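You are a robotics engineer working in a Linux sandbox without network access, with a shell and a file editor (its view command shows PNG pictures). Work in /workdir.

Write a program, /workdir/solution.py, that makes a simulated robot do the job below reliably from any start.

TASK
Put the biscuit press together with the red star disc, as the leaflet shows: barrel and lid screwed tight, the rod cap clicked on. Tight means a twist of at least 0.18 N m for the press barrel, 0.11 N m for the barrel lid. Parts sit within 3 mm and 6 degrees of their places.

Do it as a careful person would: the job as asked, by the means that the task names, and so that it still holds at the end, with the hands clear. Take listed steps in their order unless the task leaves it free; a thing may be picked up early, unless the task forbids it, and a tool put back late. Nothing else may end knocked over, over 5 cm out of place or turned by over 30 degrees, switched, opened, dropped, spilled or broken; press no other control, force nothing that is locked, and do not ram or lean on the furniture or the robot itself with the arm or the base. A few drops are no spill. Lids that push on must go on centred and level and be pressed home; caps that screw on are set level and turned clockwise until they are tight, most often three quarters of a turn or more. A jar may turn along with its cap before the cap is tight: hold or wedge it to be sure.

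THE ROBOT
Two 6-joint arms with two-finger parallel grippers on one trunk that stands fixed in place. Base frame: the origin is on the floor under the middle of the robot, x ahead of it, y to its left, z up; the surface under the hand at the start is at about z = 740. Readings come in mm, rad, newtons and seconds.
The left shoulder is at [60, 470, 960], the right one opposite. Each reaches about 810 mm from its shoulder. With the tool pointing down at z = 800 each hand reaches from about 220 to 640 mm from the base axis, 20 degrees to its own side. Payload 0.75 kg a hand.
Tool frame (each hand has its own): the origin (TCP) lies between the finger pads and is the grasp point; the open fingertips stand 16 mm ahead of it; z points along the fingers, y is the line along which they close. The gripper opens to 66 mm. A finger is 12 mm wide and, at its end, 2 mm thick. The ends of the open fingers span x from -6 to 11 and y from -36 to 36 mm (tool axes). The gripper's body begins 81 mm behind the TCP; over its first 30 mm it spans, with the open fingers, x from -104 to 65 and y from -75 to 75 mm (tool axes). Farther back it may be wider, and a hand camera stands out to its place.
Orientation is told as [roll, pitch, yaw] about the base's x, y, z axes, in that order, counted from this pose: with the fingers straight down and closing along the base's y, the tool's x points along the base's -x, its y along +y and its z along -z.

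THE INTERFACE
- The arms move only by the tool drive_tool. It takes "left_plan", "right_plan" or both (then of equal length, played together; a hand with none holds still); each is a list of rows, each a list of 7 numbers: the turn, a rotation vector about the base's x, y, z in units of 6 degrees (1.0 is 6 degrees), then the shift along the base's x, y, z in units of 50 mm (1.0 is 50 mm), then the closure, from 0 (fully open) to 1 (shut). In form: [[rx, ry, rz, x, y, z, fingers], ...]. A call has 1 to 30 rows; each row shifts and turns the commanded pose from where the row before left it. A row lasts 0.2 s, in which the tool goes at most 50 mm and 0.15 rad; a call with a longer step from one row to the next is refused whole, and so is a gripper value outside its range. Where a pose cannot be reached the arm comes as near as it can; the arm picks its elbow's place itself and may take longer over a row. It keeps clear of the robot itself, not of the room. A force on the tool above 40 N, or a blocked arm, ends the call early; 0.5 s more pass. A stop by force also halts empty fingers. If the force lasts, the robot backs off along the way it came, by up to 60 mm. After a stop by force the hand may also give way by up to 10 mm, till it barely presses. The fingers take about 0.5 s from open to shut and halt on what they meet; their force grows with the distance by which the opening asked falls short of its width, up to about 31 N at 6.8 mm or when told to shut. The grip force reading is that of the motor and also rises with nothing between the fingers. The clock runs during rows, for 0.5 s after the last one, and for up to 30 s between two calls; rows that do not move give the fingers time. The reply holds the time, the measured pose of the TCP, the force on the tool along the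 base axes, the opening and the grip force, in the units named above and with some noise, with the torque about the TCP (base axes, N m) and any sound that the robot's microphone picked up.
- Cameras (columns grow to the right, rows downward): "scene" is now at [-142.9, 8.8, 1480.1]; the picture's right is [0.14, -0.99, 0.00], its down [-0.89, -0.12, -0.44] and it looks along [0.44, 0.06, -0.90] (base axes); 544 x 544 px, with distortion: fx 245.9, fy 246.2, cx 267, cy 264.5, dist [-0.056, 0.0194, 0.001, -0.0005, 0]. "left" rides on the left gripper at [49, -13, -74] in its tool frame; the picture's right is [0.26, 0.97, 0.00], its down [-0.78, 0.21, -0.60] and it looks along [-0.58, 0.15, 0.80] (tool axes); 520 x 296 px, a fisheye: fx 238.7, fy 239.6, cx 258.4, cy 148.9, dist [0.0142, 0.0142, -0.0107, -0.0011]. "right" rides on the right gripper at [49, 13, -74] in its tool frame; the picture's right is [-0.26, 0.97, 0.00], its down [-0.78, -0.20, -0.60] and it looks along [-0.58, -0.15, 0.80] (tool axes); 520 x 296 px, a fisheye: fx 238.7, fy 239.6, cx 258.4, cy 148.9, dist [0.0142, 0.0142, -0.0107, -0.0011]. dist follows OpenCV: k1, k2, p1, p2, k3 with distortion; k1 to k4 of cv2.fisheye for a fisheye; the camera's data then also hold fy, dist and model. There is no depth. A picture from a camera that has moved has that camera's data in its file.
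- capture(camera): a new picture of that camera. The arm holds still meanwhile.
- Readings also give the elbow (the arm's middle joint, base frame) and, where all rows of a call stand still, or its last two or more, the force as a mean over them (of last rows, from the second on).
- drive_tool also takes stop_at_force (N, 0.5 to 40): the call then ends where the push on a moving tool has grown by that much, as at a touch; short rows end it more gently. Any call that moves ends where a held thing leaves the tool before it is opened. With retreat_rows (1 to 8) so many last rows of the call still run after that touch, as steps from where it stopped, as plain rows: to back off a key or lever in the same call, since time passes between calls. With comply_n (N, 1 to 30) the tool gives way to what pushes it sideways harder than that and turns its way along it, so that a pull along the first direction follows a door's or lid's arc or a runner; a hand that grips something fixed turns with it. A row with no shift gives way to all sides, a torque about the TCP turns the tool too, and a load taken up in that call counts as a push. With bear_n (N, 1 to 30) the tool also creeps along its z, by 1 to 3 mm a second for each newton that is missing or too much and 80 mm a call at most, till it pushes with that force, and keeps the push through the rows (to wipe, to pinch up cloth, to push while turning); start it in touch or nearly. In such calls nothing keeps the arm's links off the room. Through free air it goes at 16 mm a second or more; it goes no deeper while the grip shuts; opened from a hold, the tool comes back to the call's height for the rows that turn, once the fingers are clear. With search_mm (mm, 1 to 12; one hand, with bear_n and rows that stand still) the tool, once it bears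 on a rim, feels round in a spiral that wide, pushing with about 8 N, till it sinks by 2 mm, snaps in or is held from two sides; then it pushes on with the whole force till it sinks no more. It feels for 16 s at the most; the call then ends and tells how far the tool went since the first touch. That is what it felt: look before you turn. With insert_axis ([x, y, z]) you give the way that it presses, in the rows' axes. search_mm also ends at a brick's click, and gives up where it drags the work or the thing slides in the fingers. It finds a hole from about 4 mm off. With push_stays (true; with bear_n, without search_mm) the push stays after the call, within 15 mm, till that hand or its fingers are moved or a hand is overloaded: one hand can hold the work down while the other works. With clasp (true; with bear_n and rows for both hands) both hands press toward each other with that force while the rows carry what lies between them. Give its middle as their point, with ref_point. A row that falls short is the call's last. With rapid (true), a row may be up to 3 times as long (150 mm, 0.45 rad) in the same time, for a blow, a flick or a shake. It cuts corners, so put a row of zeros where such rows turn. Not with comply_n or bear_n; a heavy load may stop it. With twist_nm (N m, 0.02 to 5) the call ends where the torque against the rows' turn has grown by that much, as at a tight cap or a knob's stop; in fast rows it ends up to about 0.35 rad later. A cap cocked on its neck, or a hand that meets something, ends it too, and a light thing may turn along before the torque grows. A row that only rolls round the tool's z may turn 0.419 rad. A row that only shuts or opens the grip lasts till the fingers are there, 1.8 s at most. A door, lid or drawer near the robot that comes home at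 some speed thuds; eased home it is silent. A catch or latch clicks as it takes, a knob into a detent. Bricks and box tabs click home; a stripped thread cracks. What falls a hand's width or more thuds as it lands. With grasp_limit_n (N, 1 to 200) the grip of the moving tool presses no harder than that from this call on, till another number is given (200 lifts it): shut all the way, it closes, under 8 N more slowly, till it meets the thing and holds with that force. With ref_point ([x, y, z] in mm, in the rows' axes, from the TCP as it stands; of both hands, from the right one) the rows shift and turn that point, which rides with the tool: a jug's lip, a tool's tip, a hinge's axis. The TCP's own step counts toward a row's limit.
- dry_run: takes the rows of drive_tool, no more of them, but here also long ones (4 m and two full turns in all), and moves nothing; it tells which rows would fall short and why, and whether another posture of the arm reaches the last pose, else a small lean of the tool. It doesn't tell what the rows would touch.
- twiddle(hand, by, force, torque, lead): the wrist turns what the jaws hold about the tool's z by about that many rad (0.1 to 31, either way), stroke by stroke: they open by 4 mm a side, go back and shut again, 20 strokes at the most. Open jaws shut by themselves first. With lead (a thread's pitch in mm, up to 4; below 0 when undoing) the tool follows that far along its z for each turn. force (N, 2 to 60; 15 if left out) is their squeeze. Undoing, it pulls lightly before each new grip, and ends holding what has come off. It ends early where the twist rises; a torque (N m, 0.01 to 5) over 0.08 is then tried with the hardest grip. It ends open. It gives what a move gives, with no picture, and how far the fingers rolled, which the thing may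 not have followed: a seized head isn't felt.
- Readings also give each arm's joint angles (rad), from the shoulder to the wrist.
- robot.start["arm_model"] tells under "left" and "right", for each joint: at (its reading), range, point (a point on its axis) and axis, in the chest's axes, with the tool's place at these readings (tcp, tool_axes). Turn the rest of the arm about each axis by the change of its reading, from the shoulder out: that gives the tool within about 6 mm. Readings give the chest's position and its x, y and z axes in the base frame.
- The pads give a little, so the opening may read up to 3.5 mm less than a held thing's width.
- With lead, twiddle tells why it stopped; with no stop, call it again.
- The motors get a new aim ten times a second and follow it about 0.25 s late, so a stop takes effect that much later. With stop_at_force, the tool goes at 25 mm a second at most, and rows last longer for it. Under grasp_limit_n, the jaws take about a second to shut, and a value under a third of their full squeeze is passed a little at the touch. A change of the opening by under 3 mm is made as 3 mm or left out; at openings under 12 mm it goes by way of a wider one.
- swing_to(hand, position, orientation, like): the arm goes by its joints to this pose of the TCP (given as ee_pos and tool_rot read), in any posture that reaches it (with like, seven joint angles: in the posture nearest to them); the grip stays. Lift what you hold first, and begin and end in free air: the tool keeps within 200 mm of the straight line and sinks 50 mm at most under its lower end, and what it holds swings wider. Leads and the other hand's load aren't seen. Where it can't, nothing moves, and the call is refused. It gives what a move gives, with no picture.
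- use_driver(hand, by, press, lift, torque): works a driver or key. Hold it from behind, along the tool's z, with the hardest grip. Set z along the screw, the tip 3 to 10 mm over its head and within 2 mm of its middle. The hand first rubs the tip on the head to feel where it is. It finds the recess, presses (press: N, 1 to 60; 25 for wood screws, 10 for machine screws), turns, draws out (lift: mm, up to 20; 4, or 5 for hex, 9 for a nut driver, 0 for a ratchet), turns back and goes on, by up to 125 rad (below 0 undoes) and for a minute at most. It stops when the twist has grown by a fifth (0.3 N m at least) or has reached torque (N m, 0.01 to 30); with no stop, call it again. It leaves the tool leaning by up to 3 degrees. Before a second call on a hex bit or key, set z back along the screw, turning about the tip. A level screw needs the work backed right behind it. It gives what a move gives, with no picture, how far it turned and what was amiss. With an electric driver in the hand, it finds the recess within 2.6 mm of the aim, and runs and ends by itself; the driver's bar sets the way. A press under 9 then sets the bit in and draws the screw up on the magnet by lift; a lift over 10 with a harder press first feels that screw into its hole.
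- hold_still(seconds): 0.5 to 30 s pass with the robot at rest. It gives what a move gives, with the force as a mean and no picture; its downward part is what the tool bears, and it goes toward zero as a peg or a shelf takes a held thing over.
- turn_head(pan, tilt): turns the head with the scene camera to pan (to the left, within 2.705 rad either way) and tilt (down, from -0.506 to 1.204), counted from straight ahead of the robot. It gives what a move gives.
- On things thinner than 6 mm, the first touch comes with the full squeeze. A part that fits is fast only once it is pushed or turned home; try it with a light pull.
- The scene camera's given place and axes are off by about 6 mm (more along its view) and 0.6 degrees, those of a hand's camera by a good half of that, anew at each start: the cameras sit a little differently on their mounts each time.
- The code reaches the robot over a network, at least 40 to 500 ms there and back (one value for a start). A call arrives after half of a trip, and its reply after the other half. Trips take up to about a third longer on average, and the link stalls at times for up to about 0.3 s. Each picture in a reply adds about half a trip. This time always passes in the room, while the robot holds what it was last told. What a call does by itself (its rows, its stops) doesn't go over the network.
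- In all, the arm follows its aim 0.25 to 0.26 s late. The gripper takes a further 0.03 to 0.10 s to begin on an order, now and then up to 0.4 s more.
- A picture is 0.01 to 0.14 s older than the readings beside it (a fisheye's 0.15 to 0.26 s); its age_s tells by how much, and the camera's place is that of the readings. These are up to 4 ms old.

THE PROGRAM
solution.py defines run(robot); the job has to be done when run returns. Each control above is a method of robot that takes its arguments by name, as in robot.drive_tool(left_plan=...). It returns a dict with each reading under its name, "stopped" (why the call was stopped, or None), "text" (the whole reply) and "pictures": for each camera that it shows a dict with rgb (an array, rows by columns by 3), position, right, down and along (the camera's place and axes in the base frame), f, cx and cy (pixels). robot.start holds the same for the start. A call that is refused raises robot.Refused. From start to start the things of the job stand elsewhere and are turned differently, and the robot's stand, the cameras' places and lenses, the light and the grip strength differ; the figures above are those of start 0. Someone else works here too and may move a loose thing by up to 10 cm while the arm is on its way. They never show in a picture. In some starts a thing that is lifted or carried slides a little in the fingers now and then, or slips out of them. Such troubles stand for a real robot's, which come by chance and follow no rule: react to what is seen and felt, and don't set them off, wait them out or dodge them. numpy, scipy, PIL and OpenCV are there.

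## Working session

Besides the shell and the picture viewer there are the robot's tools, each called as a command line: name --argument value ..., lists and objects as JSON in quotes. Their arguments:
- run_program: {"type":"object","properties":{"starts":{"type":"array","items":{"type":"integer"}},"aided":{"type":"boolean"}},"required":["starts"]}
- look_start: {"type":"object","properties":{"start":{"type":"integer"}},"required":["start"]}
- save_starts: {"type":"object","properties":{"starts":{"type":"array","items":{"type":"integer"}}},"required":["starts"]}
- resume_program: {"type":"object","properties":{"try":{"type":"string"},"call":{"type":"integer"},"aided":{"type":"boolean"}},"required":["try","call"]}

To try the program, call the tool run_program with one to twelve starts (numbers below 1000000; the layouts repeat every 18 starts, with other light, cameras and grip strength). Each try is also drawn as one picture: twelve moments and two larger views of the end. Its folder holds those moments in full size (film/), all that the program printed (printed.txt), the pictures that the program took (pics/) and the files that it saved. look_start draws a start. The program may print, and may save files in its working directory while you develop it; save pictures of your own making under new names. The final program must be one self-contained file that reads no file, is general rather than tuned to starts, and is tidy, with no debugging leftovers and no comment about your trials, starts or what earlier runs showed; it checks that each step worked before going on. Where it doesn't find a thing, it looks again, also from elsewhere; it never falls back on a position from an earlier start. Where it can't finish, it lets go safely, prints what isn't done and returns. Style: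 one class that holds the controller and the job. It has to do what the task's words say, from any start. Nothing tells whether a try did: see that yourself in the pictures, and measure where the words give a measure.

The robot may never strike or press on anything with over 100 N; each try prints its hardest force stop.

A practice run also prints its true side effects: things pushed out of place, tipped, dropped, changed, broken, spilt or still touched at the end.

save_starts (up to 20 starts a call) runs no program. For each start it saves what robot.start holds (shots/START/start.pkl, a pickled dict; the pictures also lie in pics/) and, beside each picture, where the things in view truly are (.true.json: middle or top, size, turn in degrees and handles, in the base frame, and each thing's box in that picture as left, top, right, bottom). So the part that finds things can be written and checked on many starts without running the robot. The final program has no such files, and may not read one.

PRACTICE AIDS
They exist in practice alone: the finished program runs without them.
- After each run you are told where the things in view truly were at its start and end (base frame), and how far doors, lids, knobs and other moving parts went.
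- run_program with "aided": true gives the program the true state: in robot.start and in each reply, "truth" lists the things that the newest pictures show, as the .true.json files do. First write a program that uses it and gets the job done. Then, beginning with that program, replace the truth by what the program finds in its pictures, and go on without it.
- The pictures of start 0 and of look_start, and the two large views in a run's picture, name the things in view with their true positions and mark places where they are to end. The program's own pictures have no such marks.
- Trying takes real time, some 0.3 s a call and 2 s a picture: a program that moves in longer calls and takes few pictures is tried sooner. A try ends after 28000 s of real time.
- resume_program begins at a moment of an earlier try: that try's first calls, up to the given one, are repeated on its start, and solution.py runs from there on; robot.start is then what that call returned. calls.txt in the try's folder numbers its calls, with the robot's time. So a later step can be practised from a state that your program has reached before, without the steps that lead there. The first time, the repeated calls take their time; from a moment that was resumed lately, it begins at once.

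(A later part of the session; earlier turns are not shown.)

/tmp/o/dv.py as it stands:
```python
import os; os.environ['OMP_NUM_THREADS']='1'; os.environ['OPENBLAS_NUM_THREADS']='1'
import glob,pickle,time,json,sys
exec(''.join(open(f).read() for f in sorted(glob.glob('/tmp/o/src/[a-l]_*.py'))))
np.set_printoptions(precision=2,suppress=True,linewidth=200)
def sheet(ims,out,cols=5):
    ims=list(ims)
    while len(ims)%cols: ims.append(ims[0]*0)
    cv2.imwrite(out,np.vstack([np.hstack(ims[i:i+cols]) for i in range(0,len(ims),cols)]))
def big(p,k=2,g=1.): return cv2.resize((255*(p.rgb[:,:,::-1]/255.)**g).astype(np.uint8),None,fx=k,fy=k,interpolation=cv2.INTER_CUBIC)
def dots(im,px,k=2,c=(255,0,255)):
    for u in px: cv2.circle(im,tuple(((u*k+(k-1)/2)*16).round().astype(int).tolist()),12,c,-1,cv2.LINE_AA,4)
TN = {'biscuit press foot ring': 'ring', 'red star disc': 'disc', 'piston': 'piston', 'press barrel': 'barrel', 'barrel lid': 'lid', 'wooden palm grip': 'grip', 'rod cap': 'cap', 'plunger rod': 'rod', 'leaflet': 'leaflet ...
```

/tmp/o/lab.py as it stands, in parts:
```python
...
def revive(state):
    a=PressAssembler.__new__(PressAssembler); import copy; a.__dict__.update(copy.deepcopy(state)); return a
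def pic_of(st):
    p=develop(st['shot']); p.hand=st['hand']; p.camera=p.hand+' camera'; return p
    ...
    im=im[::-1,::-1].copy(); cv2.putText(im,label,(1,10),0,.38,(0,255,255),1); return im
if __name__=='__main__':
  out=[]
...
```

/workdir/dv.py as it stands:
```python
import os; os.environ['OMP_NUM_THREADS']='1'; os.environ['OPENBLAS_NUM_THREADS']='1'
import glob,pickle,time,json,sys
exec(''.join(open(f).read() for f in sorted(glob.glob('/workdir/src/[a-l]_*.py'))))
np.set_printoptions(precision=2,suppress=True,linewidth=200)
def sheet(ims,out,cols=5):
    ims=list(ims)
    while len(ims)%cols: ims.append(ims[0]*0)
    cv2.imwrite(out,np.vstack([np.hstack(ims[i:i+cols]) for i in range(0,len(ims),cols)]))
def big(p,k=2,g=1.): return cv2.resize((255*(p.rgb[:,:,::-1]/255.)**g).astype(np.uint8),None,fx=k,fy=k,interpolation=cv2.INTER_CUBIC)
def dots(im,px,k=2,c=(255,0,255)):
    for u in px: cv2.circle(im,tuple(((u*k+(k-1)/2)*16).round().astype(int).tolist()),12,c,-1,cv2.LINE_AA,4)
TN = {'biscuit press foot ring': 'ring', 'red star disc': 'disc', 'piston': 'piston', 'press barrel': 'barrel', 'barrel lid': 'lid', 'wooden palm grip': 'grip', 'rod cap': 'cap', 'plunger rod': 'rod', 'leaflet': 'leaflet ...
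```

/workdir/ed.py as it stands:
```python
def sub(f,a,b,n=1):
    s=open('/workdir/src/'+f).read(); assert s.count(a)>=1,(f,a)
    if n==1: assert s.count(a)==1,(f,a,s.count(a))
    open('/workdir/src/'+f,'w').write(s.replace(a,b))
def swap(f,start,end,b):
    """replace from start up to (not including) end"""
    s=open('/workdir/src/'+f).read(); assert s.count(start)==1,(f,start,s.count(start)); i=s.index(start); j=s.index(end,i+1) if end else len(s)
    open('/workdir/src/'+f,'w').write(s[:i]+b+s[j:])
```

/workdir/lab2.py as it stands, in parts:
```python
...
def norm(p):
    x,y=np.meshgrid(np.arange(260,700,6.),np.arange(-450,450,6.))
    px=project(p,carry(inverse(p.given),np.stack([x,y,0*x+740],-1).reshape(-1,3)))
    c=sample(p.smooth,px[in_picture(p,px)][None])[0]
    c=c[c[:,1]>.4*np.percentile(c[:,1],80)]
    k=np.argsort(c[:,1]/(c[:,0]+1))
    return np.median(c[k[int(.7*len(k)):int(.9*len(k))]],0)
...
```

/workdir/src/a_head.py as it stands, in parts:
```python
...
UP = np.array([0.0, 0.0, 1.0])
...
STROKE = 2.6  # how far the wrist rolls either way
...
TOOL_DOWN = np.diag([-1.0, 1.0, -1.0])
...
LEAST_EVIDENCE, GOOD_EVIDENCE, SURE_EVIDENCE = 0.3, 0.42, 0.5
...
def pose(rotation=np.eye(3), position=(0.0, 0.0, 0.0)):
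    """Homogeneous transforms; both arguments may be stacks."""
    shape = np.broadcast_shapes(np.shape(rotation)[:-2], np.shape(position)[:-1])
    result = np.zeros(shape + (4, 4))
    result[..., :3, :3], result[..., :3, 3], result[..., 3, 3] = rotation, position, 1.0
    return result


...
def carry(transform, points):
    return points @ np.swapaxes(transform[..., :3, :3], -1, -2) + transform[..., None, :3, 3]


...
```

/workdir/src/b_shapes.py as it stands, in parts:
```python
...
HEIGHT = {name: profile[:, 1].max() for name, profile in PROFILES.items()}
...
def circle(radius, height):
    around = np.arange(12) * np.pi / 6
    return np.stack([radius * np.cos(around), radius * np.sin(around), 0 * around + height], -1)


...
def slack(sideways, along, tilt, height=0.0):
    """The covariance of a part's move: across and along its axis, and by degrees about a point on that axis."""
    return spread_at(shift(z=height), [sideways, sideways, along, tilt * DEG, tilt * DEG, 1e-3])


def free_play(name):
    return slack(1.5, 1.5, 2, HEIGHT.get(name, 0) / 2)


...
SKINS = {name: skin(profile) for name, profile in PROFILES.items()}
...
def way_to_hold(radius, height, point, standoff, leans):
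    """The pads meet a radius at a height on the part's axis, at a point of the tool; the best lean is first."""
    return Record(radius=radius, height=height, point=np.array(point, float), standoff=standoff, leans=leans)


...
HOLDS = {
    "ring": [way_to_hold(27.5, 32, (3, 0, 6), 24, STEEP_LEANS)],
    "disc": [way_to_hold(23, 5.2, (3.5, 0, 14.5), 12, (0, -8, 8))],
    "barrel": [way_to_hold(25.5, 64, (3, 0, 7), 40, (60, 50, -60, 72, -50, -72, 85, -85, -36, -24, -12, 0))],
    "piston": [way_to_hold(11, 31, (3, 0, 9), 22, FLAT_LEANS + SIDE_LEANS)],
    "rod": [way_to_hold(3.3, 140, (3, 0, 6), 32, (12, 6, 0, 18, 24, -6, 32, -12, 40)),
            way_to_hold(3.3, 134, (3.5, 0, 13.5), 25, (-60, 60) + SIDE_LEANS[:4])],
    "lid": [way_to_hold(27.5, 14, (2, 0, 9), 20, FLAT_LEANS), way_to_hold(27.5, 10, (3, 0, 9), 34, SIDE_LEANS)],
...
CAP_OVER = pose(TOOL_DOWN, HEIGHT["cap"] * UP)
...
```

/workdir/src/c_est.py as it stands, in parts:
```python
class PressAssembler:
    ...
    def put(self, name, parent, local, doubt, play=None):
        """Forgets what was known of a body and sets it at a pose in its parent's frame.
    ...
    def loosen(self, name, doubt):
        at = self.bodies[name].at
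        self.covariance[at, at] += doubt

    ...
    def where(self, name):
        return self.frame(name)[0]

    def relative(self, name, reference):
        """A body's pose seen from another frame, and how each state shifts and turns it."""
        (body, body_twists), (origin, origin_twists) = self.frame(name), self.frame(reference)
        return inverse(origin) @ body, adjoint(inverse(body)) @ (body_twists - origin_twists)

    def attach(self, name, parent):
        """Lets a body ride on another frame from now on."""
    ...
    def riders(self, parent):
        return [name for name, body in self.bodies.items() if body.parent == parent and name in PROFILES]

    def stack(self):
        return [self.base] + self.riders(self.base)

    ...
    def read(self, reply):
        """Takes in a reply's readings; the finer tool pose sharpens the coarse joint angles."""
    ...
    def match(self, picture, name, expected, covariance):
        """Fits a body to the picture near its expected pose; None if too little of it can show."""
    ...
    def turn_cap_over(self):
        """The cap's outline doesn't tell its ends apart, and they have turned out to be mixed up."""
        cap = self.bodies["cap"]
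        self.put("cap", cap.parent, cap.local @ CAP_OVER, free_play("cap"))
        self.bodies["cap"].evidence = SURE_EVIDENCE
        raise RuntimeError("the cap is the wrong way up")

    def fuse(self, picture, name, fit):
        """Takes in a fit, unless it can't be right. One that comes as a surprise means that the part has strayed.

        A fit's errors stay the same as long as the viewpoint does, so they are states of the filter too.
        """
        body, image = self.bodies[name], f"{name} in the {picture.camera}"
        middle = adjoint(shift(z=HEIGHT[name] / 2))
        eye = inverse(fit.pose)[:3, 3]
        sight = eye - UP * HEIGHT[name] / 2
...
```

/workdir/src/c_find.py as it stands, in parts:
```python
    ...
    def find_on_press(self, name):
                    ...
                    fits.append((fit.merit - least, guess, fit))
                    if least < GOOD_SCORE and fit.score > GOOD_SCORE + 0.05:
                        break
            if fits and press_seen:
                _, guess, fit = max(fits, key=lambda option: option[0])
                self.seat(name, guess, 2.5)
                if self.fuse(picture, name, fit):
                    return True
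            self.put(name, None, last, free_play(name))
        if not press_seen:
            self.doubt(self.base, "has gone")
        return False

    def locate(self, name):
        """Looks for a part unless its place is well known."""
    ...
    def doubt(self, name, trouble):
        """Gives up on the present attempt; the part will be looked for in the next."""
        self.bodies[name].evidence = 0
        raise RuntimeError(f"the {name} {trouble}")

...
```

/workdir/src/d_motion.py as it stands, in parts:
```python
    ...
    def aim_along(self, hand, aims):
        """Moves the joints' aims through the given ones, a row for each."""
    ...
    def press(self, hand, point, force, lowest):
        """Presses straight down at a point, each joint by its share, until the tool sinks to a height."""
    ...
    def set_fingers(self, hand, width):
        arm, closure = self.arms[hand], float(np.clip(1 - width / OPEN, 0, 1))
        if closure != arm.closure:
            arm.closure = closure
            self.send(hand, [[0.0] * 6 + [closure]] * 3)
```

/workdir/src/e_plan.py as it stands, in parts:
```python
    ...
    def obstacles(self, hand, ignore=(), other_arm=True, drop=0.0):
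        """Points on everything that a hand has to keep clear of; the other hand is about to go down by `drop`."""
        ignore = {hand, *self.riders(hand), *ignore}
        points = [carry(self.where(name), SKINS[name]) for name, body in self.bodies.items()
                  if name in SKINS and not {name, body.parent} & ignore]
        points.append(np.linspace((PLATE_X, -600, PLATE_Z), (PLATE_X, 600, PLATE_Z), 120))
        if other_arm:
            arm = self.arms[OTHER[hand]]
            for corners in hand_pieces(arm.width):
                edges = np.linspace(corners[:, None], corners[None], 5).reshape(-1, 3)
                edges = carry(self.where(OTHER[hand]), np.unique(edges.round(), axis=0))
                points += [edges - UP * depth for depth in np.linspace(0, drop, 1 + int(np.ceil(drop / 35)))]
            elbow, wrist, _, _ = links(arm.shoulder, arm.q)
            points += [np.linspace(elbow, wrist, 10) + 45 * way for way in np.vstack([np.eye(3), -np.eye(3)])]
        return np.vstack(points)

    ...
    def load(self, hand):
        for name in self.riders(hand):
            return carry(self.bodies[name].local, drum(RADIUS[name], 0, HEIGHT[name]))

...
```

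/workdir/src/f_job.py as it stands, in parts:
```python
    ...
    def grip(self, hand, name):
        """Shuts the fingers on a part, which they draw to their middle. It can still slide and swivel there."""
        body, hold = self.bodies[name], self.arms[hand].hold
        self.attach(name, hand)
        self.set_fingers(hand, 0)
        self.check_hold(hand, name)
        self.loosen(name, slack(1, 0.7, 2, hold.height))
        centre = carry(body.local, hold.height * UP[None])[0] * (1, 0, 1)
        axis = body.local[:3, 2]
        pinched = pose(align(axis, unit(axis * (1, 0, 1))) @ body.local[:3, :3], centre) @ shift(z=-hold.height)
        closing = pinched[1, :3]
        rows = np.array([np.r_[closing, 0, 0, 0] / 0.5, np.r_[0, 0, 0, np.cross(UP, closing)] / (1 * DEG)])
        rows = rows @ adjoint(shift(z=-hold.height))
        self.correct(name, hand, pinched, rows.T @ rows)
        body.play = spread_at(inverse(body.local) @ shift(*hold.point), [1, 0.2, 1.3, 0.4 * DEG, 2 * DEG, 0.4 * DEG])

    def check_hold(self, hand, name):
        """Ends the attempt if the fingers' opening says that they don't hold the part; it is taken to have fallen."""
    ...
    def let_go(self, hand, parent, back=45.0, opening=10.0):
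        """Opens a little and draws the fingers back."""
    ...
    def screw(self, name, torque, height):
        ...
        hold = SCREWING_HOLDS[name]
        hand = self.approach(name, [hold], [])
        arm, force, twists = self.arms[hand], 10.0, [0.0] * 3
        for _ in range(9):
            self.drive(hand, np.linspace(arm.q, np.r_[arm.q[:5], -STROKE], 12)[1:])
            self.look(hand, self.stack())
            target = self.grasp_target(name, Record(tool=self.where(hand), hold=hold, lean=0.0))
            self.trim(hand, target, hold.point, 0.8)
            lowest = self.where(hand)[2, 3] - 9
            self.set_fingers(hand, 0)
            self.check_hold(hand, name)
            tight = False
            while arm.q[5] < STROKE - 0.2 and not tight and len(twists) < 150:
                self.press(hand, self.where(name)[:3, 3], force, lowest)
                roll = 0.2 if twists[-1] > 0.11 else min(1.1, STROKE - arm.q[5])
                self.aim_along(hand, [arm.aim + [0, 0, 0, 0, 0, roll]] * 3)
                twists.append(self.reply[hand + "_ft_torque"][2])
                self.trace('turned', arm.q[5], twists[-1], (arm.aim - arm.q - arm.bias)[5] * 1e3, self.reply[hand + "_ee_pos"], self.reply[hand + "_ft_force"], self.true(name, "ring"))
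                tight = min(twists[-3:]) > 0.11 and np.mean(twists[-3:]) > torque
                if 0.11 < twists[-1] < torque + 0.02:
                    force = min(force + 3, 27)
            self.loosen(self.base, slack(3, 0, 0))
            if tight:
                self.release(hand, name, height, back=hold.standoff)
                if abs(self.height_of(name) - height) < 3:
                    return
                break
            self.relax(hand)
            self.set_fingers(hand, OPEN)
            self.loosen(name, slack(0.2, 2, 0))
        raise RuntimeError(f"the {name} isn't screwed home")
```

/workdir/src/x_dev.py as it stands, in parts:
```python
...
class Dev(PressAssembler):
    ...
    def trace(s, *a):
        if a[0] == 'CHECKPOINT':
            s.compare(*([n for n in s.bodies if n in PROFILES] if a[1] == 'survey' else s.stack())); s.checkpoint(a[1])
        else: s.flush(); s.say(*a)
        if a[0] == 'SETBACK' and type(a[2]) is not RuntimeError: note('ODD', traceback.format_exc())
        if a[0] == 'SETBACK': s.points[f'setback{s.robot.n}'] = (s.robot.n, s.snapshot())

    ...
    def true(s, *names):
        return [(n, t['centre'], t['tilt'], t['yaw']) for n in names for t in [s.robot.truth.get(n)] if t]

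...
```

View /workdir/v/m.png

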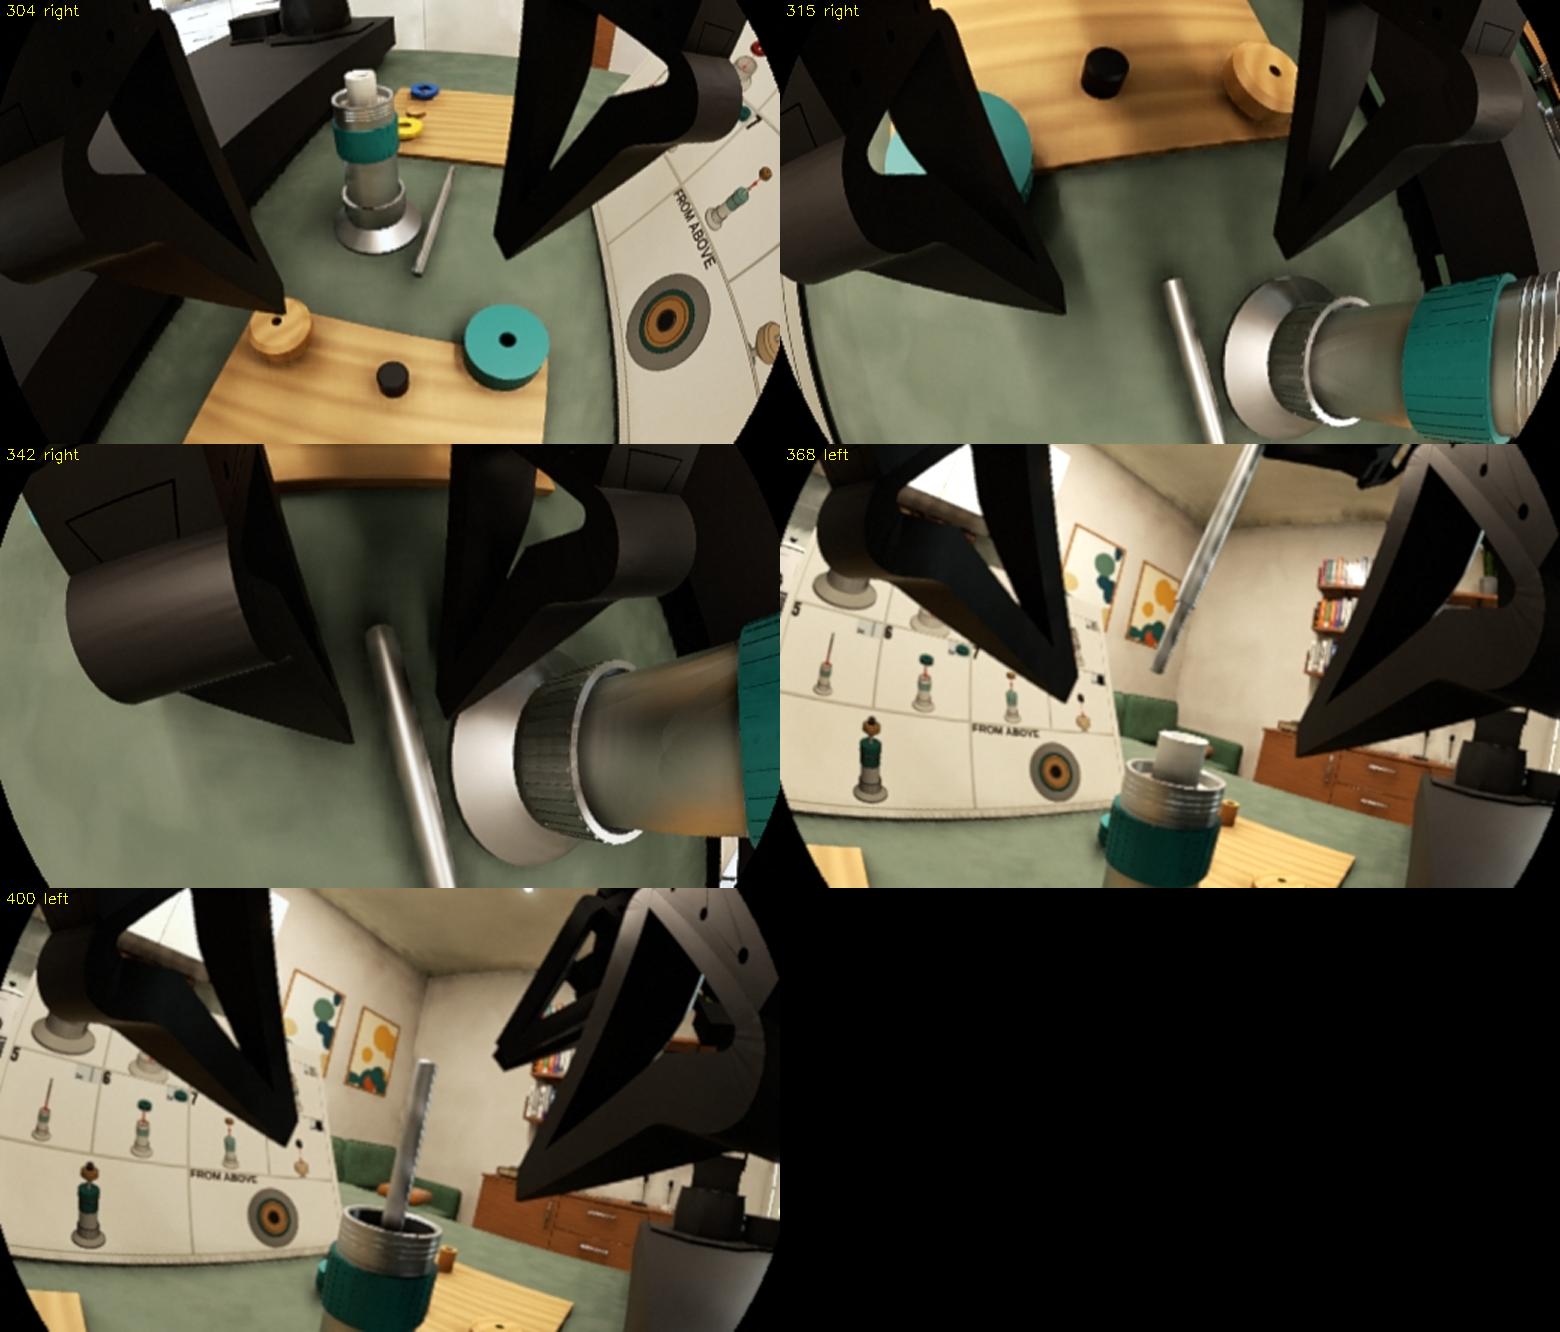

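```bash
cd /workdir && cat > t16.py <<'EOF'
exec(open('lab.py').read().split("if __name__")[0])
OVER=pose(TOOL_DOWN,HEIGHT['rod']*UP); out=[]
for d in sorted(glob.glob('runs/0[23][0-9]_start*')):
    try: txt=open(d+'/log.txt').read()
    except Exception: continue
    if 'detected rod' not in txt: continue
    try: L=pickle.load(open(d+'/log.pkl','rb'))
    except Exception: continue
    for st in L['states']:
        b=st['state']['bodies'].get('rod')
        if b is None or b.parent is not None or abs(b.local[2,2])>.5: continue
        if not any(f[0]=='rod' for f in st['fits']): continue
        out.append((d,st))
pickle.dump(out,open('v/rods.pkl','wb')); print(len(out),sorted({d for d,_ in out}))
EOF
python3 t16.py; cat > t17.py <<'EOF'
exec(open('lab.py').read().split("if __name__")[0])
OVER=pose(TOOL_DOWN,HEIGHT['rod']*UP); ims=[]
for d,st in pickle.load(open('v/rods.pkl','rb')):
    p=pic_of(st); a=revive(st['state']); a.let_downs=[]
    seen=a.relative('rod',p.camera)[0]; dist=np.linalg.norm(carry(seen,UP[None]*140))
    if dist>200: continue
    fits=[a.match(p,'rod',seen@w,slack(5,12,3,80)) for w in (np.eye(4),OVER)]
    if not all(fits): print(d,st['n'],'none'); continue
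    t=st['truth'].get('rod'); cam=a.where(p.camera)
    print(d[5:],st['n'],'%.0f'%dist,*['%.2f/%d'%(f.merit,f.count)+(' '+str((carry(cam@f.pose,UP[None]*79.5)[0]-t['centre']).round()) if t else '') for f in fits],'FLIP' if fits[1].merit>fits[0].merit else '')
    f=max(fits,key=lambda f:f.merit); im=big(p,2)
    for u in f.pixels[::2]: cv2.circle(im,tuple(((u*2+.5)*16).round().astype(int).tolist()),12,(255,0,255),-1,cv2.LINE_AA,4)
    im=im[::-1,::-1][232:,400:700].copy(); cv2.putText(im,f"{d[-3:]} {st['n']} {fits[0].merit:.2f} {fits[1].merit:.2f}",(2,14),0,.55,(0,255,255),1); ims.append(cv2.resize(im,None,fx=.66,fy=.66,interpolation=cv2.INTER_AREA))
sheet(ims[:40],'v/m.png',8)
EOF
python3 t17.py
```

```text
10 ['runs/032_start105', 'runs/033_start108']
032_start105 324 157 0.43/162 [-3.  6. -6.] 0.50/109 [ 3. 30. -8.] FLIP
032_start105 326 113 0.39/170 [ -1.   9. -10.] 0.45/112 [ 3. 26. -9.] FLIP
032_start105 330 104 0.47/160 [  6.  35. -10.] 0.51/129 [  4.  35. -12.] FLIP
033_start108 315 141 0.34/144 0.43/118 FLIP
033_start108 317 123 0.26/162 0.46/148 FLIP
033_start108 320 104 0.32/200 0.46/165 FLIP
033_start108 337 150 0.29/144 0.45/130 FLIP
033_start108 339 125 0.25/168 0.45/137 FLIP
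033_start108 342 104 0.24/195 0.39/171 FLIP
```

View /workdir/v/m.png

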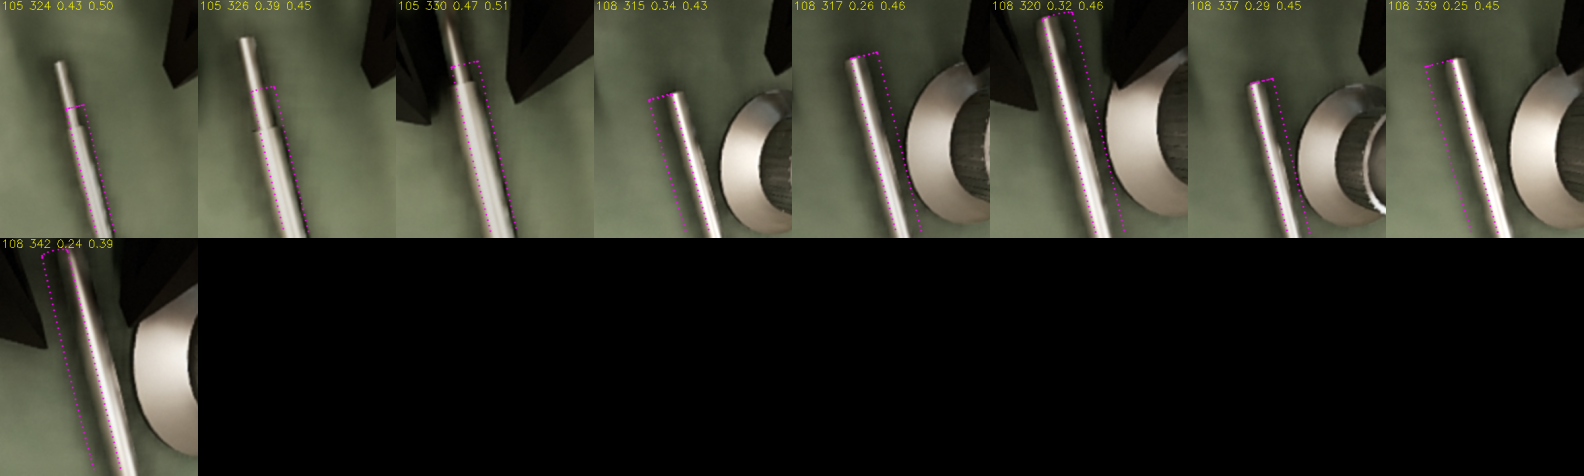

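```bash
cd /workdir && sed -n '/^#10[0-9] /,/^#37[0-9] /p' runs/033_start110/log.txt | grep -v leaflet | cut -c1-170 | head -110
```

```text
#103 t251     ring est [347.7   2.7 760. ] tilt 0.2 rel [0. 0. 0.] true None
#103 t251     disc est [347.7   2.7 764. ] tilt 0.2 rel [ 0.  0. 20.] true None
#103 t251 CHECKPOINT fit_disc
#103 t251 plan barrel left cost 0.8 lean 60 h 64 w 66.0 [-0.7  0.7  1.2  0.4  1.4 -2. ]
#107 t267 l barrel 0.54/508 d1.6,1.6 s1
#110 t273 l barrel 0.52/632 d0.9,0.5 s1
#112 t276 grip barrel at [-0.2 -0.3  0.8] axis [ 49.4  -0.2 -29. ]
#113 t278    width 50.3 26.0
#114 t280 l barrel 0.54/824 d0.6,0.1 s1
#115 t280 l barrel 0.52/823 d0.7,0.1 s1
  #116 drive_tool STOPPED stopped in row 5 (left hand): the held thing left the tool; the commanded pose is now the measured one | time: 283.8 left_ee_pos: [465.7, 266.4,
#116 t284 SETBACK fit_barrel the left arm was stopped on its way
#119 t289 SETBACK fit_barrel the barrel isn't between the fingers
#119 t289 FIND barrel
#123 t302 plan barrel left cost 1.0 lean 60 h 64 w 66.0 [-0.6  0.8  1.   0.2  1.7 -1.9]
#127 t321 l barrel 0.55/519 d8.3,0.5 s6
#130 t327 l barrel 0.53/608 d2.1,0.1 s1
#134 t334 grip barrel at [-0.1 -0.4 -0. ] axis [ 49.1  -1.  -29.5]
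#135 t335    width 50.3 25.6
#136 t338 l barrel 0.49/818 d1.2,0.2 s1
#137 t338 l barrel 0.54/824 d1.2,0.4 s1
#144 t362 r ring 0.46/478 d1.8,0.6 s1 | disc? 0.24/40 d1.3,1.0 s0 | barrel 0.58/290 d2.0,0.6 s1
#151 t386 r ring 0.37/629 d1.4,0.3 s1 | barrel 0.55/512 d0.4,1.1 s2
#152 t386 l ring 0.68/304 d1.3,0.6 s1 | disc 0.45/57 d2.7,1.1 s7 | barrel 0.41/835 d0.6,0.4 s27
#152 t386 miss [ 0.5 -1.1 16.5] 0.62
#160 t401 r ring 0.35/578 d0.8,0.9 s10 | barrel 0.59/391 d0.5,0.3 s0
#161 t401 l ring 0.70/302 d1.6,0.5 s1 | barrel 0.43/834 d0.2,0.3 s2
#161 t401 miss [-0.2 -0.7  1.4] 0.94
#162 t405 sank barrel 40 [-0.1  0.4 37.3] [-1.1, 0.1, 0.6] []
#163 t407 sank barrel 40 [-0.4  0.7 36.4] [0.7, 1.9, 0.8] []
#164 t408 lowered barrel 33 0 [-0.4 -1.6 35.9] [-1.0, 3.3, 3.2] []
#168 t415 r ring 0.31/521 d1.4,0.7 s143 | barrel 0.58/401 d0.0,0.0 s0
#169 t415 r ring 0.32/520 d0.2,0.7 s6 | barrel 0.59/401 d0.1,0.1 s0
#170 t415 l ring 0.69/322 d1.1,1.2 s2 | barrel 0.45/564 d2.4,0.9 s6
#170 t415 confirm barrel 35 [ 0.1  0.3 35.6] 0.02
#170 t415 plan barrel left cost 1.4 lean 0 h 88 w 66.0 [-1.   0.8  0.8  0.   1.6 -2. ]
#183 t451 l ring 0.70/225 d2.2,0.1 s1 | barrel 0.52/428 d1.0,0.5 s1
#186 t457 l ring 0.73/246 d1.7,0.4 s1 | barrel 0.43/505 d0.7,0.3 s1
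#192 t468 l ring 0.70/278 d1.9,0.4 s1 | barrel 0.45/604 d0.8,0.4 s1
#193 t468 l ring 0.74/282 d2.0,0.5 s1 | barrel 0.47/591 d0.4,0.6 s2
#205 t492 turned -1.51 0.07 8.68 [344.3, 0.9, 874.6] [3.1, -4.7, 11.8] []
#206 t495 turned -0.41 0.03 12.56 [341.9, -0.0, 873.2] [2.9, -6.8, 15.4] []
#207 t498 turned 0.69 0.06 11.73 [339.2, -0.1, 872.2] [0.5, -5.2, 14.7] []
#208 t500 turned 1.79 0.07 8.7 [338.5, 1.0, 871.8] [-1.8, 0.6, 15.1] []
#209 t503 turned 2.6 0.07 7.15 [339.3, 2.8, 871.2] [-4.2, 5.3, 10.5] []
#214 t517 l ring 0.72/217 d5.7,0.3 s4 | barrel 0.43/641 d2.0,0.4 s1
#219 t528 turned -1.5 0.05 10.55 [340.7, 4.7, 876.6] [4.0, -5.3, 11.1] []
#220 t530 turned -0.41 0.04 12.98 [339.6, 4.4, 875.3] [2.2, -4.1, 10.6] []
#221 t533 turned 0.69 0.02 11.12 [338.7, 4.2, 873.0] [1.5, -4.3, 10.8] []
#222 t536 turned 1.8 0.05 8.97 [338.6, 5.3, 872.2] [-0.7, 0.6, 5.7] []
#224 t540 turned 2.6 0.04 9.11 [338.5, 5.7, 871.2] [-0.3, -0.3, 11.9] []
#229 t555 l ring 0.77/234 d2.7,0.4 s1 | barrel 0.47/612 d2.3,0.4 s2
#233 t564 turned -1.51 0.03 6.03 [339.0, 7.6, 871.4] [0.4, 0.4, 8.8] []
#236 t570 turned -0.41 0.05 4.33 [338.6, 7.0, 869.5] [-1.0, 1.2, 9.5] []
#237 t573 turned 0.69 0.03 5.38 [337.6, 7.6, 867.0] [0.8, -3.9, 13.0] []
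#238 t576 turned 1.79 0.02 9.03 [337.8, 7.5, 867.0] [-2.5, 3.1, 5.8] []
#240 t580 turned 2.6 0.01 2.61 [337.7, 8.6, 866.3] [-0.1, 0.5, 14.4] []
#245 t594 l ring 0.75/218 d4.0,0.3 s2 | barrel 0.42/620 d2.6,0.4 s2
#250 t604 turned -1.51 0.1 16.5 [339.6, 12.0, 871.0] [1.4, 0.6, 7.7] []
#252 t609 turned -0.41 0.09 12.59 [337.4, 12.0, 866.1] [-1.6, 3.0, 2.8] []
#254 t614 turned 0.67 0.3 35.76 [343.0, 16.3, 865.5] [3.8, -0.5, 18.7] []
#255 t615 turned 0.88 0.22 17.75 [344.9, 18.0, 865.8] [1.9, 6.8, 15.0] []
#256 t617 turned 1.08 0.25 25.02 [345.4, 17.8, 866.2] [1.1, 6.5, 14.0] []
#258 t621 turned 1.27 0.32 29.61 [347.3, 18.7, 866.0] [1.7, 5.5, 19.7] []
#259 t623 turned 1.48 0.21 19.42 [351.2, 19.8, 866.0] [4.6, 4.3, 19.9] []
  #260 drive_tool STOPPED stopped in row 4 (left hand): the held thing left the tool; the commanded pose is now the measured one | time: 624.5 left_ee_pos: [334.4, 20.0, 
#260 t624 turned 1.7 0.02 0.0 [334.4, 20.0, 839.2] [-0.5, 0.2, 1.4] []
#261 t627 turned 2.6 0.04 4.38 [335.5, 19.9, 837.7] [1.9, -2.9, 0.7] []
#266 t642 l ring! 0.01/264 d4.7,0.3 s0 | barrel! 0.08/950 d6.2,0.5 s0
#272 t654 SETBACK fit_barrel the barrel isn't between the fingers
#277 t673 l ring! 0.06/311 d8.3,0.3 s0
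#279 t681 l ring! 0.03/234 d5.5,0.6 s0
#283 t696 l ring! 0.04/293 d7.6,0.5 s0
#284 t696 l ring! 0.02/295 d1.2,0.1 s0
#284 t696 SETBACK fit_barrel the ring has gone
#284 t696 FIND ring
#296 t738 detected ring 0.40 [350.1 -62.6 740.1] tilt 0
#341 t858 site [438.   0. 740.] [-88.3 -62.4   0.1]
#341 t858 plan ring right cost 3.0 lean -36 h 32 w 66.0 [ 0.6  0.7  1.4  0.7  1.2 -2.1]
#345 t876 r ring 0.45/498 d1.8,1.0 s1
#347 t879 r ring 0.38/600 d0.6,0.8 s2
#356 t895 grip ring at [-0.1  0.2 -0.7] axis [-32.8  -0.1 -47. ]
#357 t896    width 54.0 25.7
#358 t899 r ring 0.35/714 d0.9,0.6 s3
#359 t899 r ring 0.33/682 d0.6,0.7 s0
#364 t912 r ring 0.35/681 d1.4,0.5 s138
#370 t923 r ring 0.50/475 d0.8,0.3 s0
```

```bash
cd /workdir && cat > t18.py <<'EOF'
import glob,re,numpy as np
for d in sorted(glob.glob('runs/03[0-3]_start*')):
    try: T=open(d+'/log.txt').read().split('\n')
    except Exception: continue
    cur=[]; out=[]; g=''
    for l in T:
        m=re.match(r'#\d+ t\d+    width \S+ (\S+)',l)
        if m and float(m[1])>10: g=m[1]
        m=re.match(r'#\d+ t\d+ turned (\S+) (\S+) (\S+) \[(.*?)\] \[(.*?)\]',l)
        if m: cur.append((float(m[2]),np.array(eval(m[4])),np.array(eval(m[5]))))
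        if ('CHECKPOINT fit_barrel' in l or 'CHECKPOINT fit_lid' in l or 'SETBACK' in l) and cur:
            t=np.array([c[0] for c in cur]); k=next((i for i in range(len(t)) if t[i]>.11 and (t[i:i+2]>.11).all()),len(t)-1)
            mv=np.linalg.norm((cur[-1][1]-cur[max(k-1,0)][1])[:2])
            out.append(f"{'B' if 'barrel' in l else 'L'} base {np.median(t[:k]) if k else 0:.2f} "+' '.join('%d'%round(100*x) for x in t[k:][:14])+f" mv{mv:.0f} F{cur[-1][2][2]:.0f}"); cur=[]
    print(d[5:8],d[14:],g,' | '.join(out))
EOF
python3 t18.py
```

```text
030 85 29.5 
031 90 21.9 
031 95 32.6 
032 103 26.9 B base 0.03 18 23 31 29 32 mv7 F20
032 105 33.1 B base 0.04 21 29 25 29 35 mv4 F23 | L base 0.03 19 26 28 mv4 F14
032 91 33.4 B base 0.03 19 20 24 29 21 52 mv2 F29 | L base 0.03 22 20 30 mv5 F19
032 92 21.3 B base 0.04 17 21 28 39 mv7 F21 | L base 0.03 17 24 26 mv3 F17
032 93 32.6 B base 0.05 14 36 33 32 mv6 F16 | L base 0.02 16 14 32 mv3 F20
032 94 33.1 B base 0.03 12 22 32 29 27 mv5 F18 | L base 0.04 17 19 35 mv6 F20
032 96 29.5 B base 0.06 20 17 25 31 37 mv5 F21 | L base 0.03 24 24 22 mv3 F11
032 97 24.9 B base 0.05 18 30 30 30 mv3 F18 | L base 0.04 18 25 30 mv2 F17
032 98 24.8 B base 0.03 27 18 35 38 mv4 F17 | L base 0.02 28 26 27 mv6 F14
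032 99 28.3 B base 0.03 18 16 30 38 39 mv6 F24 | L base 0.03 24 16 24 mv5 F11
033 108 31.1 B base 0.04 22 22 18 16 37 37 mv4 F20 | L base 0.04 16 31 29 mv1 F19
033 109 32.9 B base 0.04 17 28 25 39 mv6 F21 | L base 0.04 18 17 27 mv2 F18
033 110 25.7 B base 0.05 30 22 25 32 21 2 4 mv8 F1
033 111 25.8 B base 0.02 16 27 19 24 43 mv5 F24 | L base 0.03 17 20 18 24 mv4 F13
033 112 29.8 B base 0.04 24 23 29 27 24 32 36 mv12 F27 | L base 0.02 23 16 34 mv4 F19
033 113 21.8 B base 0.03 23 34 32 mv7 F19 | L base 0.03 13 14 19 26 8 27 20 22 mv18 F15
033 114 32.8 B base 0.05 18 32 37 mv4 F18 | L base 0.03 31 27 23 mv3 F12
033 115 32.4 B base 0.06 18 18 30 40 mv8 F23 | L base 0.04 23 17 17 38 mv4 F23
033 116 27.9 B base 0.04 26 22 24 31 35 mv6 F17 | L base 0.03 16 31 35 mv8 F19
033 117 21.3 B base 0.02 15 23 41 36 mv5 F24 | L base 0.05 21 30 28 mv3 F14
033 118 21.8 B base 0.04 17 27 17 39 32 mv6 F20 | L base 0.02 30 19 30 mv3 F20
033 119 33.0 B base 0.04 16 31 31 29 mv6 F20 | L base 0.03 18 27 25 mv5 F19
```

```bash
cd /workdir && cat e9.py; grep -n "CAP_OVER\|turn_cap_over\|obstacles(" src/*.py | cut -c1-170
```

```text
class Dropper(Dev):
    def drop(s, name, tilt):
        hand = s.holder(name); arm = s.arms[hand]
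        cost = np.abs(spacing_from(arm.shoulder) - 430) + 3 * np.maximum(380 - GROUND[..., 0], 0) + 3 * np.maximum(130 - spacing_from(s.middle(s.base)), 0)
        spot = s.free_spot(75, cost, [name])
        for height in range(30, 330, 20):
            ways = [[pose(align(UP, axis), spot + height * UP) @ shift(z=-HEIGHT[name] / 2)] for axis in resting_axes([tilt])]
            costs = [s.plan_carry(hand, name, w).cost for w in ways]
            if np.isfinite(min(costs)): break
        else:
            s.say('NO DROP'); return
        s.carry_to(hand, name, ways[int(np.argmin(costs))])
        s.say('DROP', name, tilt, height, spot)
        s.set_fingers(hand, OPEN); s.robot.hold_still(seconds=2); s.set_fingers(hand, 0)

    def fetch(s):
        name = s.part
        if name == "rod" and "rod" not in s.bodies:
            s.locate("racked rod")
            hand = s.approach("racked rod", HOLDS["rod"][:1], s.way_in("rod"))
            s.put("socket", None, s.where("racked rod"), STANDING)
            s.merge(["racked rod"], "rod")
            s.lift(hand, "rod")
        hand = s.bring(name)
        for side in (OTHER[hand], hand): s.look(side, [name])
        s.say('FETCHED', name, s.middle(name), s.true(name))
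        s.park(OTHER[hand])

    def stow(s):
        if s.holder(s.part): s.restage(s.part, s.way_in(s.part))

    def find_loose(s, name):
        try: super().find_loose(name)
        finally: s.say('   lies', s.true(name), name in s.bodies and (s.middle(name), round(angle(s.where(name)[:3, 2], UP) / DEG), round(s.certainty(name), 2)))


def run(robot):
    global ATTEMPTS
    ATTEMPTS = 4
    a = Dropper(robot)
    try:
        a.persist(a.survey); a.persist(a.place_press); a.checkpoint('survey')
        for name, tilts in PLAN:
            a.part = name
            if a.persist(a.fetch): continue
            for tilt in tilts:
                try: a.drop(name, tilt)
                except RuntimeError as e: a.say('DROP FAILED', e)
                a.checkpoint(f'{name}{tilt}')
                if a.persist(a.fetch):
                    a.say('GAVE UP', name); break
            a.persist(a.stow)
    except Exception:
        note(traceback.format_exc()); print('CRASH')
    a.done()


PLAN = [('rod', (90,)), ('lid', (90, 165)), ('piston', (90, 160)), ('cap', (90, 165)), ('grip', (90,))]
src/b_shapes.py:375:CAP_OVER = pose(TOOL_DOWN, HEIGHT["cap"] * UP)
src/c_est.py:295:                self.turn_cap_over()
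src/c_est.py:308:    def turn_cap_over(self):
src/c_est.py:311:        self.put("cap", cap.parent, cap.local @ CAP_OVER, free_play("cap"))
src/c_find.py:133:            same = found @ CAP_OVER if name == "cap" and found[:3, 2] @ known[:3, 2] < -0.7 else found
src/c_find.py:181:                q, cost = self.rate_poses(hand, tool[None, None], OPEN, self.obstacles(hand, other_arm=False))
src/e_plan.py:4:    def obstacles(self, hand, ignore=(), other_arm=True, drop=0.0):
src/e_plan.py:48:        points, load = self.obstacles(hand), self.load(hand)
src/e_plan.py:121:        q, cost = self.rate_poses(hand, tools[None], OPEN + 24, self.obstacles(hand, drop=drop))
src/f_job.py:11:        return self.obstacles(hand, [name] + [self.base] * int(onto_press), other_arm=False)
src/f_job.py:31:            points = self.obstacles(hand, [name], other_arm=False)
src/f_job.py:285:            self.turn_cap_over()
```

```bash
cd /workdir && cat > /tmp/edit.py <<'EOF'
exec(open('/workdir/ed.py').read())
# reversing
sub('b_shapes.py','''CAP_OVER = pose(TOOL_DOWN, HEIGHT["cap"] * UP)
''','''END_OVER_END = {name: pose(TOOL_DOWN, HEIGHT[name] * UP) for name in ("cap", "rod")}  # their ends look alike
''')
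swap('c_est.py','    def turn_cap_over','    def fuse','''    def reverse(self, name):
        """Ends the attempt because a part's ends have turned out to be mixed up."""
        body = self.bodies[name]
        self.put(name, body.parent, body.local @ END_OVER_END[name], free_play(name))
        self.bodies[name].evidence = SURE_EVIDENCE
        raise RuntimeError(f"the {name} is the wrong way round")

''')
sub('c_est.py','self.turn_cap_over()','self.reverse(name)')
sub('f_job.py','self.turn_cap_over()','self.reverse(name)')
sub('c_find.py','''            same = found @ CAP_OVER if name == "cap" and found[:3, 2] @ known[:3, 2] < -0.7 else found
''','''            same = found @ END_OVER_END.get(name, np.eye(4)) if found[:3, 2] @ known[:3, 2] < -0.7 else found
''')
sub('f_job.py','''        self.set_fingers(hand, 0)
        self.check_hold(hand, name)
        self.loosen(name, slack(1, 0.7, 2, hold.height))
''','''        self.set_fingers(hand, 0)
        if hold is HOLDS["rod"][1] and self.arms[hand].width > 7.6 and abs(self.where(name)[2, 2]) < 0.5:
            self.let_go(hand, None)
            self.reverse(name)
        self.check_hold(hand, name)
        self.loosen(name, slack(1, 0.7, 2, hold.height))
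''')
sub('b_shapes.py','way_to_hold(3.3, 134,','way_to_hold(3.3, 140,')
sub('f_job.py','''hold is HOLDS["rod"][1] and self''','''hold.radius < 4 and self''')
# riders are obstacles
sub('e_plan.py','''        ignore = {hand, *self.riders(hand), *ignore}
        points = [carry(self.where(name), SKINS[name]) for name, body in self.bodies.items()
                  if name in SKINS and not {name, body.parent} & ignore]
''','''        carried = {hand, *self.riders(hand)}
        points = [carry(self.where(name), SKINS[name]) for name, body in self.bodies.items()
                  if name in SKINS and name not in ignore and body.parent not in carried]
''')
sub('f_job.py','''        return self.obstacles(hand, [name] + [self.base] * int(onto_press), other_arm=False)''',
'''        return self.obstacles(hand, [name, *self.riders(name), *self.stack() * int(onto_press)], other_arm=False)''')
# parts stay on a press that has gone
sub('c_find.py','''            self.put(name, None, last, free_play(name))
        if not press_seen:
            self.doubt(self.base, "has gone")
        return False
''','''            self.put(name, None, last, free_play(name))
        if not press_seen:
            self.attach(name, body.parent)
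            self.doubt(self.base, "has gone")
        return False
''')
# screwing
swap('f_job.py','''            lowest = self.where(hand)[2, 3] - 9
''','''            self.loosen(self.base, slack(3, 0, 0))
''','''            start = self.where(hand)[:3, 3]
            self.set_fingers(hand, 0)
            self.check_hold(hand, name)
            tight, anchor = False, start
            while arm.q[5] < STROKE - 0.2 and not tight and len(twists) < 150:
                self.press(hand, self.where(name)[:3, 3], force, start[2] - 9)
                roll = 0.2 if twists[-1] > 0.11 else min(1.1, STROKE - arm.q[5])
                self.aim_along(hand, [arm.aim + [0, 0, 0, 0, 0, roll]] * 3)
                self.check_hold(hand, name)
                twists.append(self.reply[hand + "_ft_torque"][2])
                self.trace('turned', arm.q[5], twists[-1], (arm.aim - arm.q - arm.bias)[5] * 1e3, self.reply[hand + "_ee_pos"], self.reply[hand + "_ft_force"], self.true(name, "ring"))
                tight = min(twists[-3:]) > 0.11 and np.mean(sorted(twists[-5:])[-2:]) > torque
                if twists[-1] < 0.11:
                    anchor = self.where(hand)[:3, 3]
                elif np.linalg.norm((self.where(hand)[:3, 3] - anchor)[:2]) > 8:
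                    break  # the press has wandered so far that the hand pulls it sideways
                elif twists[-1] < torque + 0.02:
                    force = min(force + 3, 27)
''')
EOF
python3 /tmp/edit.py; sed -n '/def find_on_press/,/def locate/p' src/c_find.py; sed -n '/def obstacles/,/return np.vstack/p' src/e_plan.py
```

```text
    def find_on_press(self, name):
        """Looks for a part on the press: where it should be, else wherever it may have come to rest there."""
        if name == "disc":  # its edges hardly show down in the ring, so it is checked by colour and by touch
            self.seat(name, shift(z=20), 0.3)
            return True
        body = self.bodies[name]
        guesses = [(body.local, LEAST_SCORE + 0.05)] if body.parent == self.base else []
        guesses += [(shift(z=z), GOOD_SCORE) for z in np.arange(SEATS[name].low + 3, SEATS[name].entry + 8, 9)]
        point, last = carry(self.where(self.base) @ guesses[0][0], UP[None] * HEIGHT[name] / 2)[0], self.where(name)
        near = [hand for hand in HANDS if np.linalg.norm(self.where(hand + " camera")[:3, 3] - point) < 270]
        near.sort(key=lambda hand: np.linalg.norm(self.where(hand)[:3, 3] - point))
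        press_seen = False
        for hand in chain(near, self.views_of(point, (190, 220, 250))):
            picture, fits = self.take_picture(hand), []
            press_seen |= bool(self.observe(picture, self.base))
            for guess, least in guesses:
                self.seat(name, guess, 2.5)
                fit = self.track(picture, name)
                if fit and fit.count > 50 and fit.score > least:
                    fits.append((fit.merit - least, guess, fit))
                    if least < GOOD_SCORE and fit.score > GOOD_SCORE + 0.05:
                        break
            if fits and press_seen:
                _, guess, fit = max(fits, key=lambda option: option[0])
                self.seat(name, guess, 2.5)
                if self.fuse(picture, name, fit):
                    return True
            self.put(name, None, last, free_play(name))
        if not press_seen:
            self.attach(name, body.parent)
            self.doubt(self.base, "has gone")
        return False

    def locate(self, name):
    def obstacles(self, hand, ignore=(), other_arm=True, drop=0.0):
        """Points on everything that a hand has to keep clear of; the other hand is about to go down by `drop`."""
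        carried = {hand, *self.riders(hand)}
        points = [carry(self.where(name), SKINS[name]) for name, body in self.bodies.items()
                  if name in SKINS and name not in ignore and body.parent not in carried]
        points.append(np.linspace((PLATE_X, -600, PLATE_Z), (PLATE_X, 600, PLATE_Z), 120))
        if other_arm:
            arm = self.arms[OTHER[hand]]
            for corners in hand_pieces(arm.width):
                edges = np.linspace(corners[:, None], corners[None], 5).reshape(-1, 3)
                edges = carry(self.where(OTHER[hand]), np.unique(edges.round(), axis=0))
                points += [edges - UP * depth for depth in np.linspace(0, drop, 1 + int(np.ceil(drop / 35)))]
            elbow, wrist, _, _ = links(arm.shoulder, arm.q)
            points += [np.linspace(elbow, wrist, 10) + 45 * way for way in np.vstack([np.eye(3), -np.eye(3)])]
        return np.vstack(points)
```

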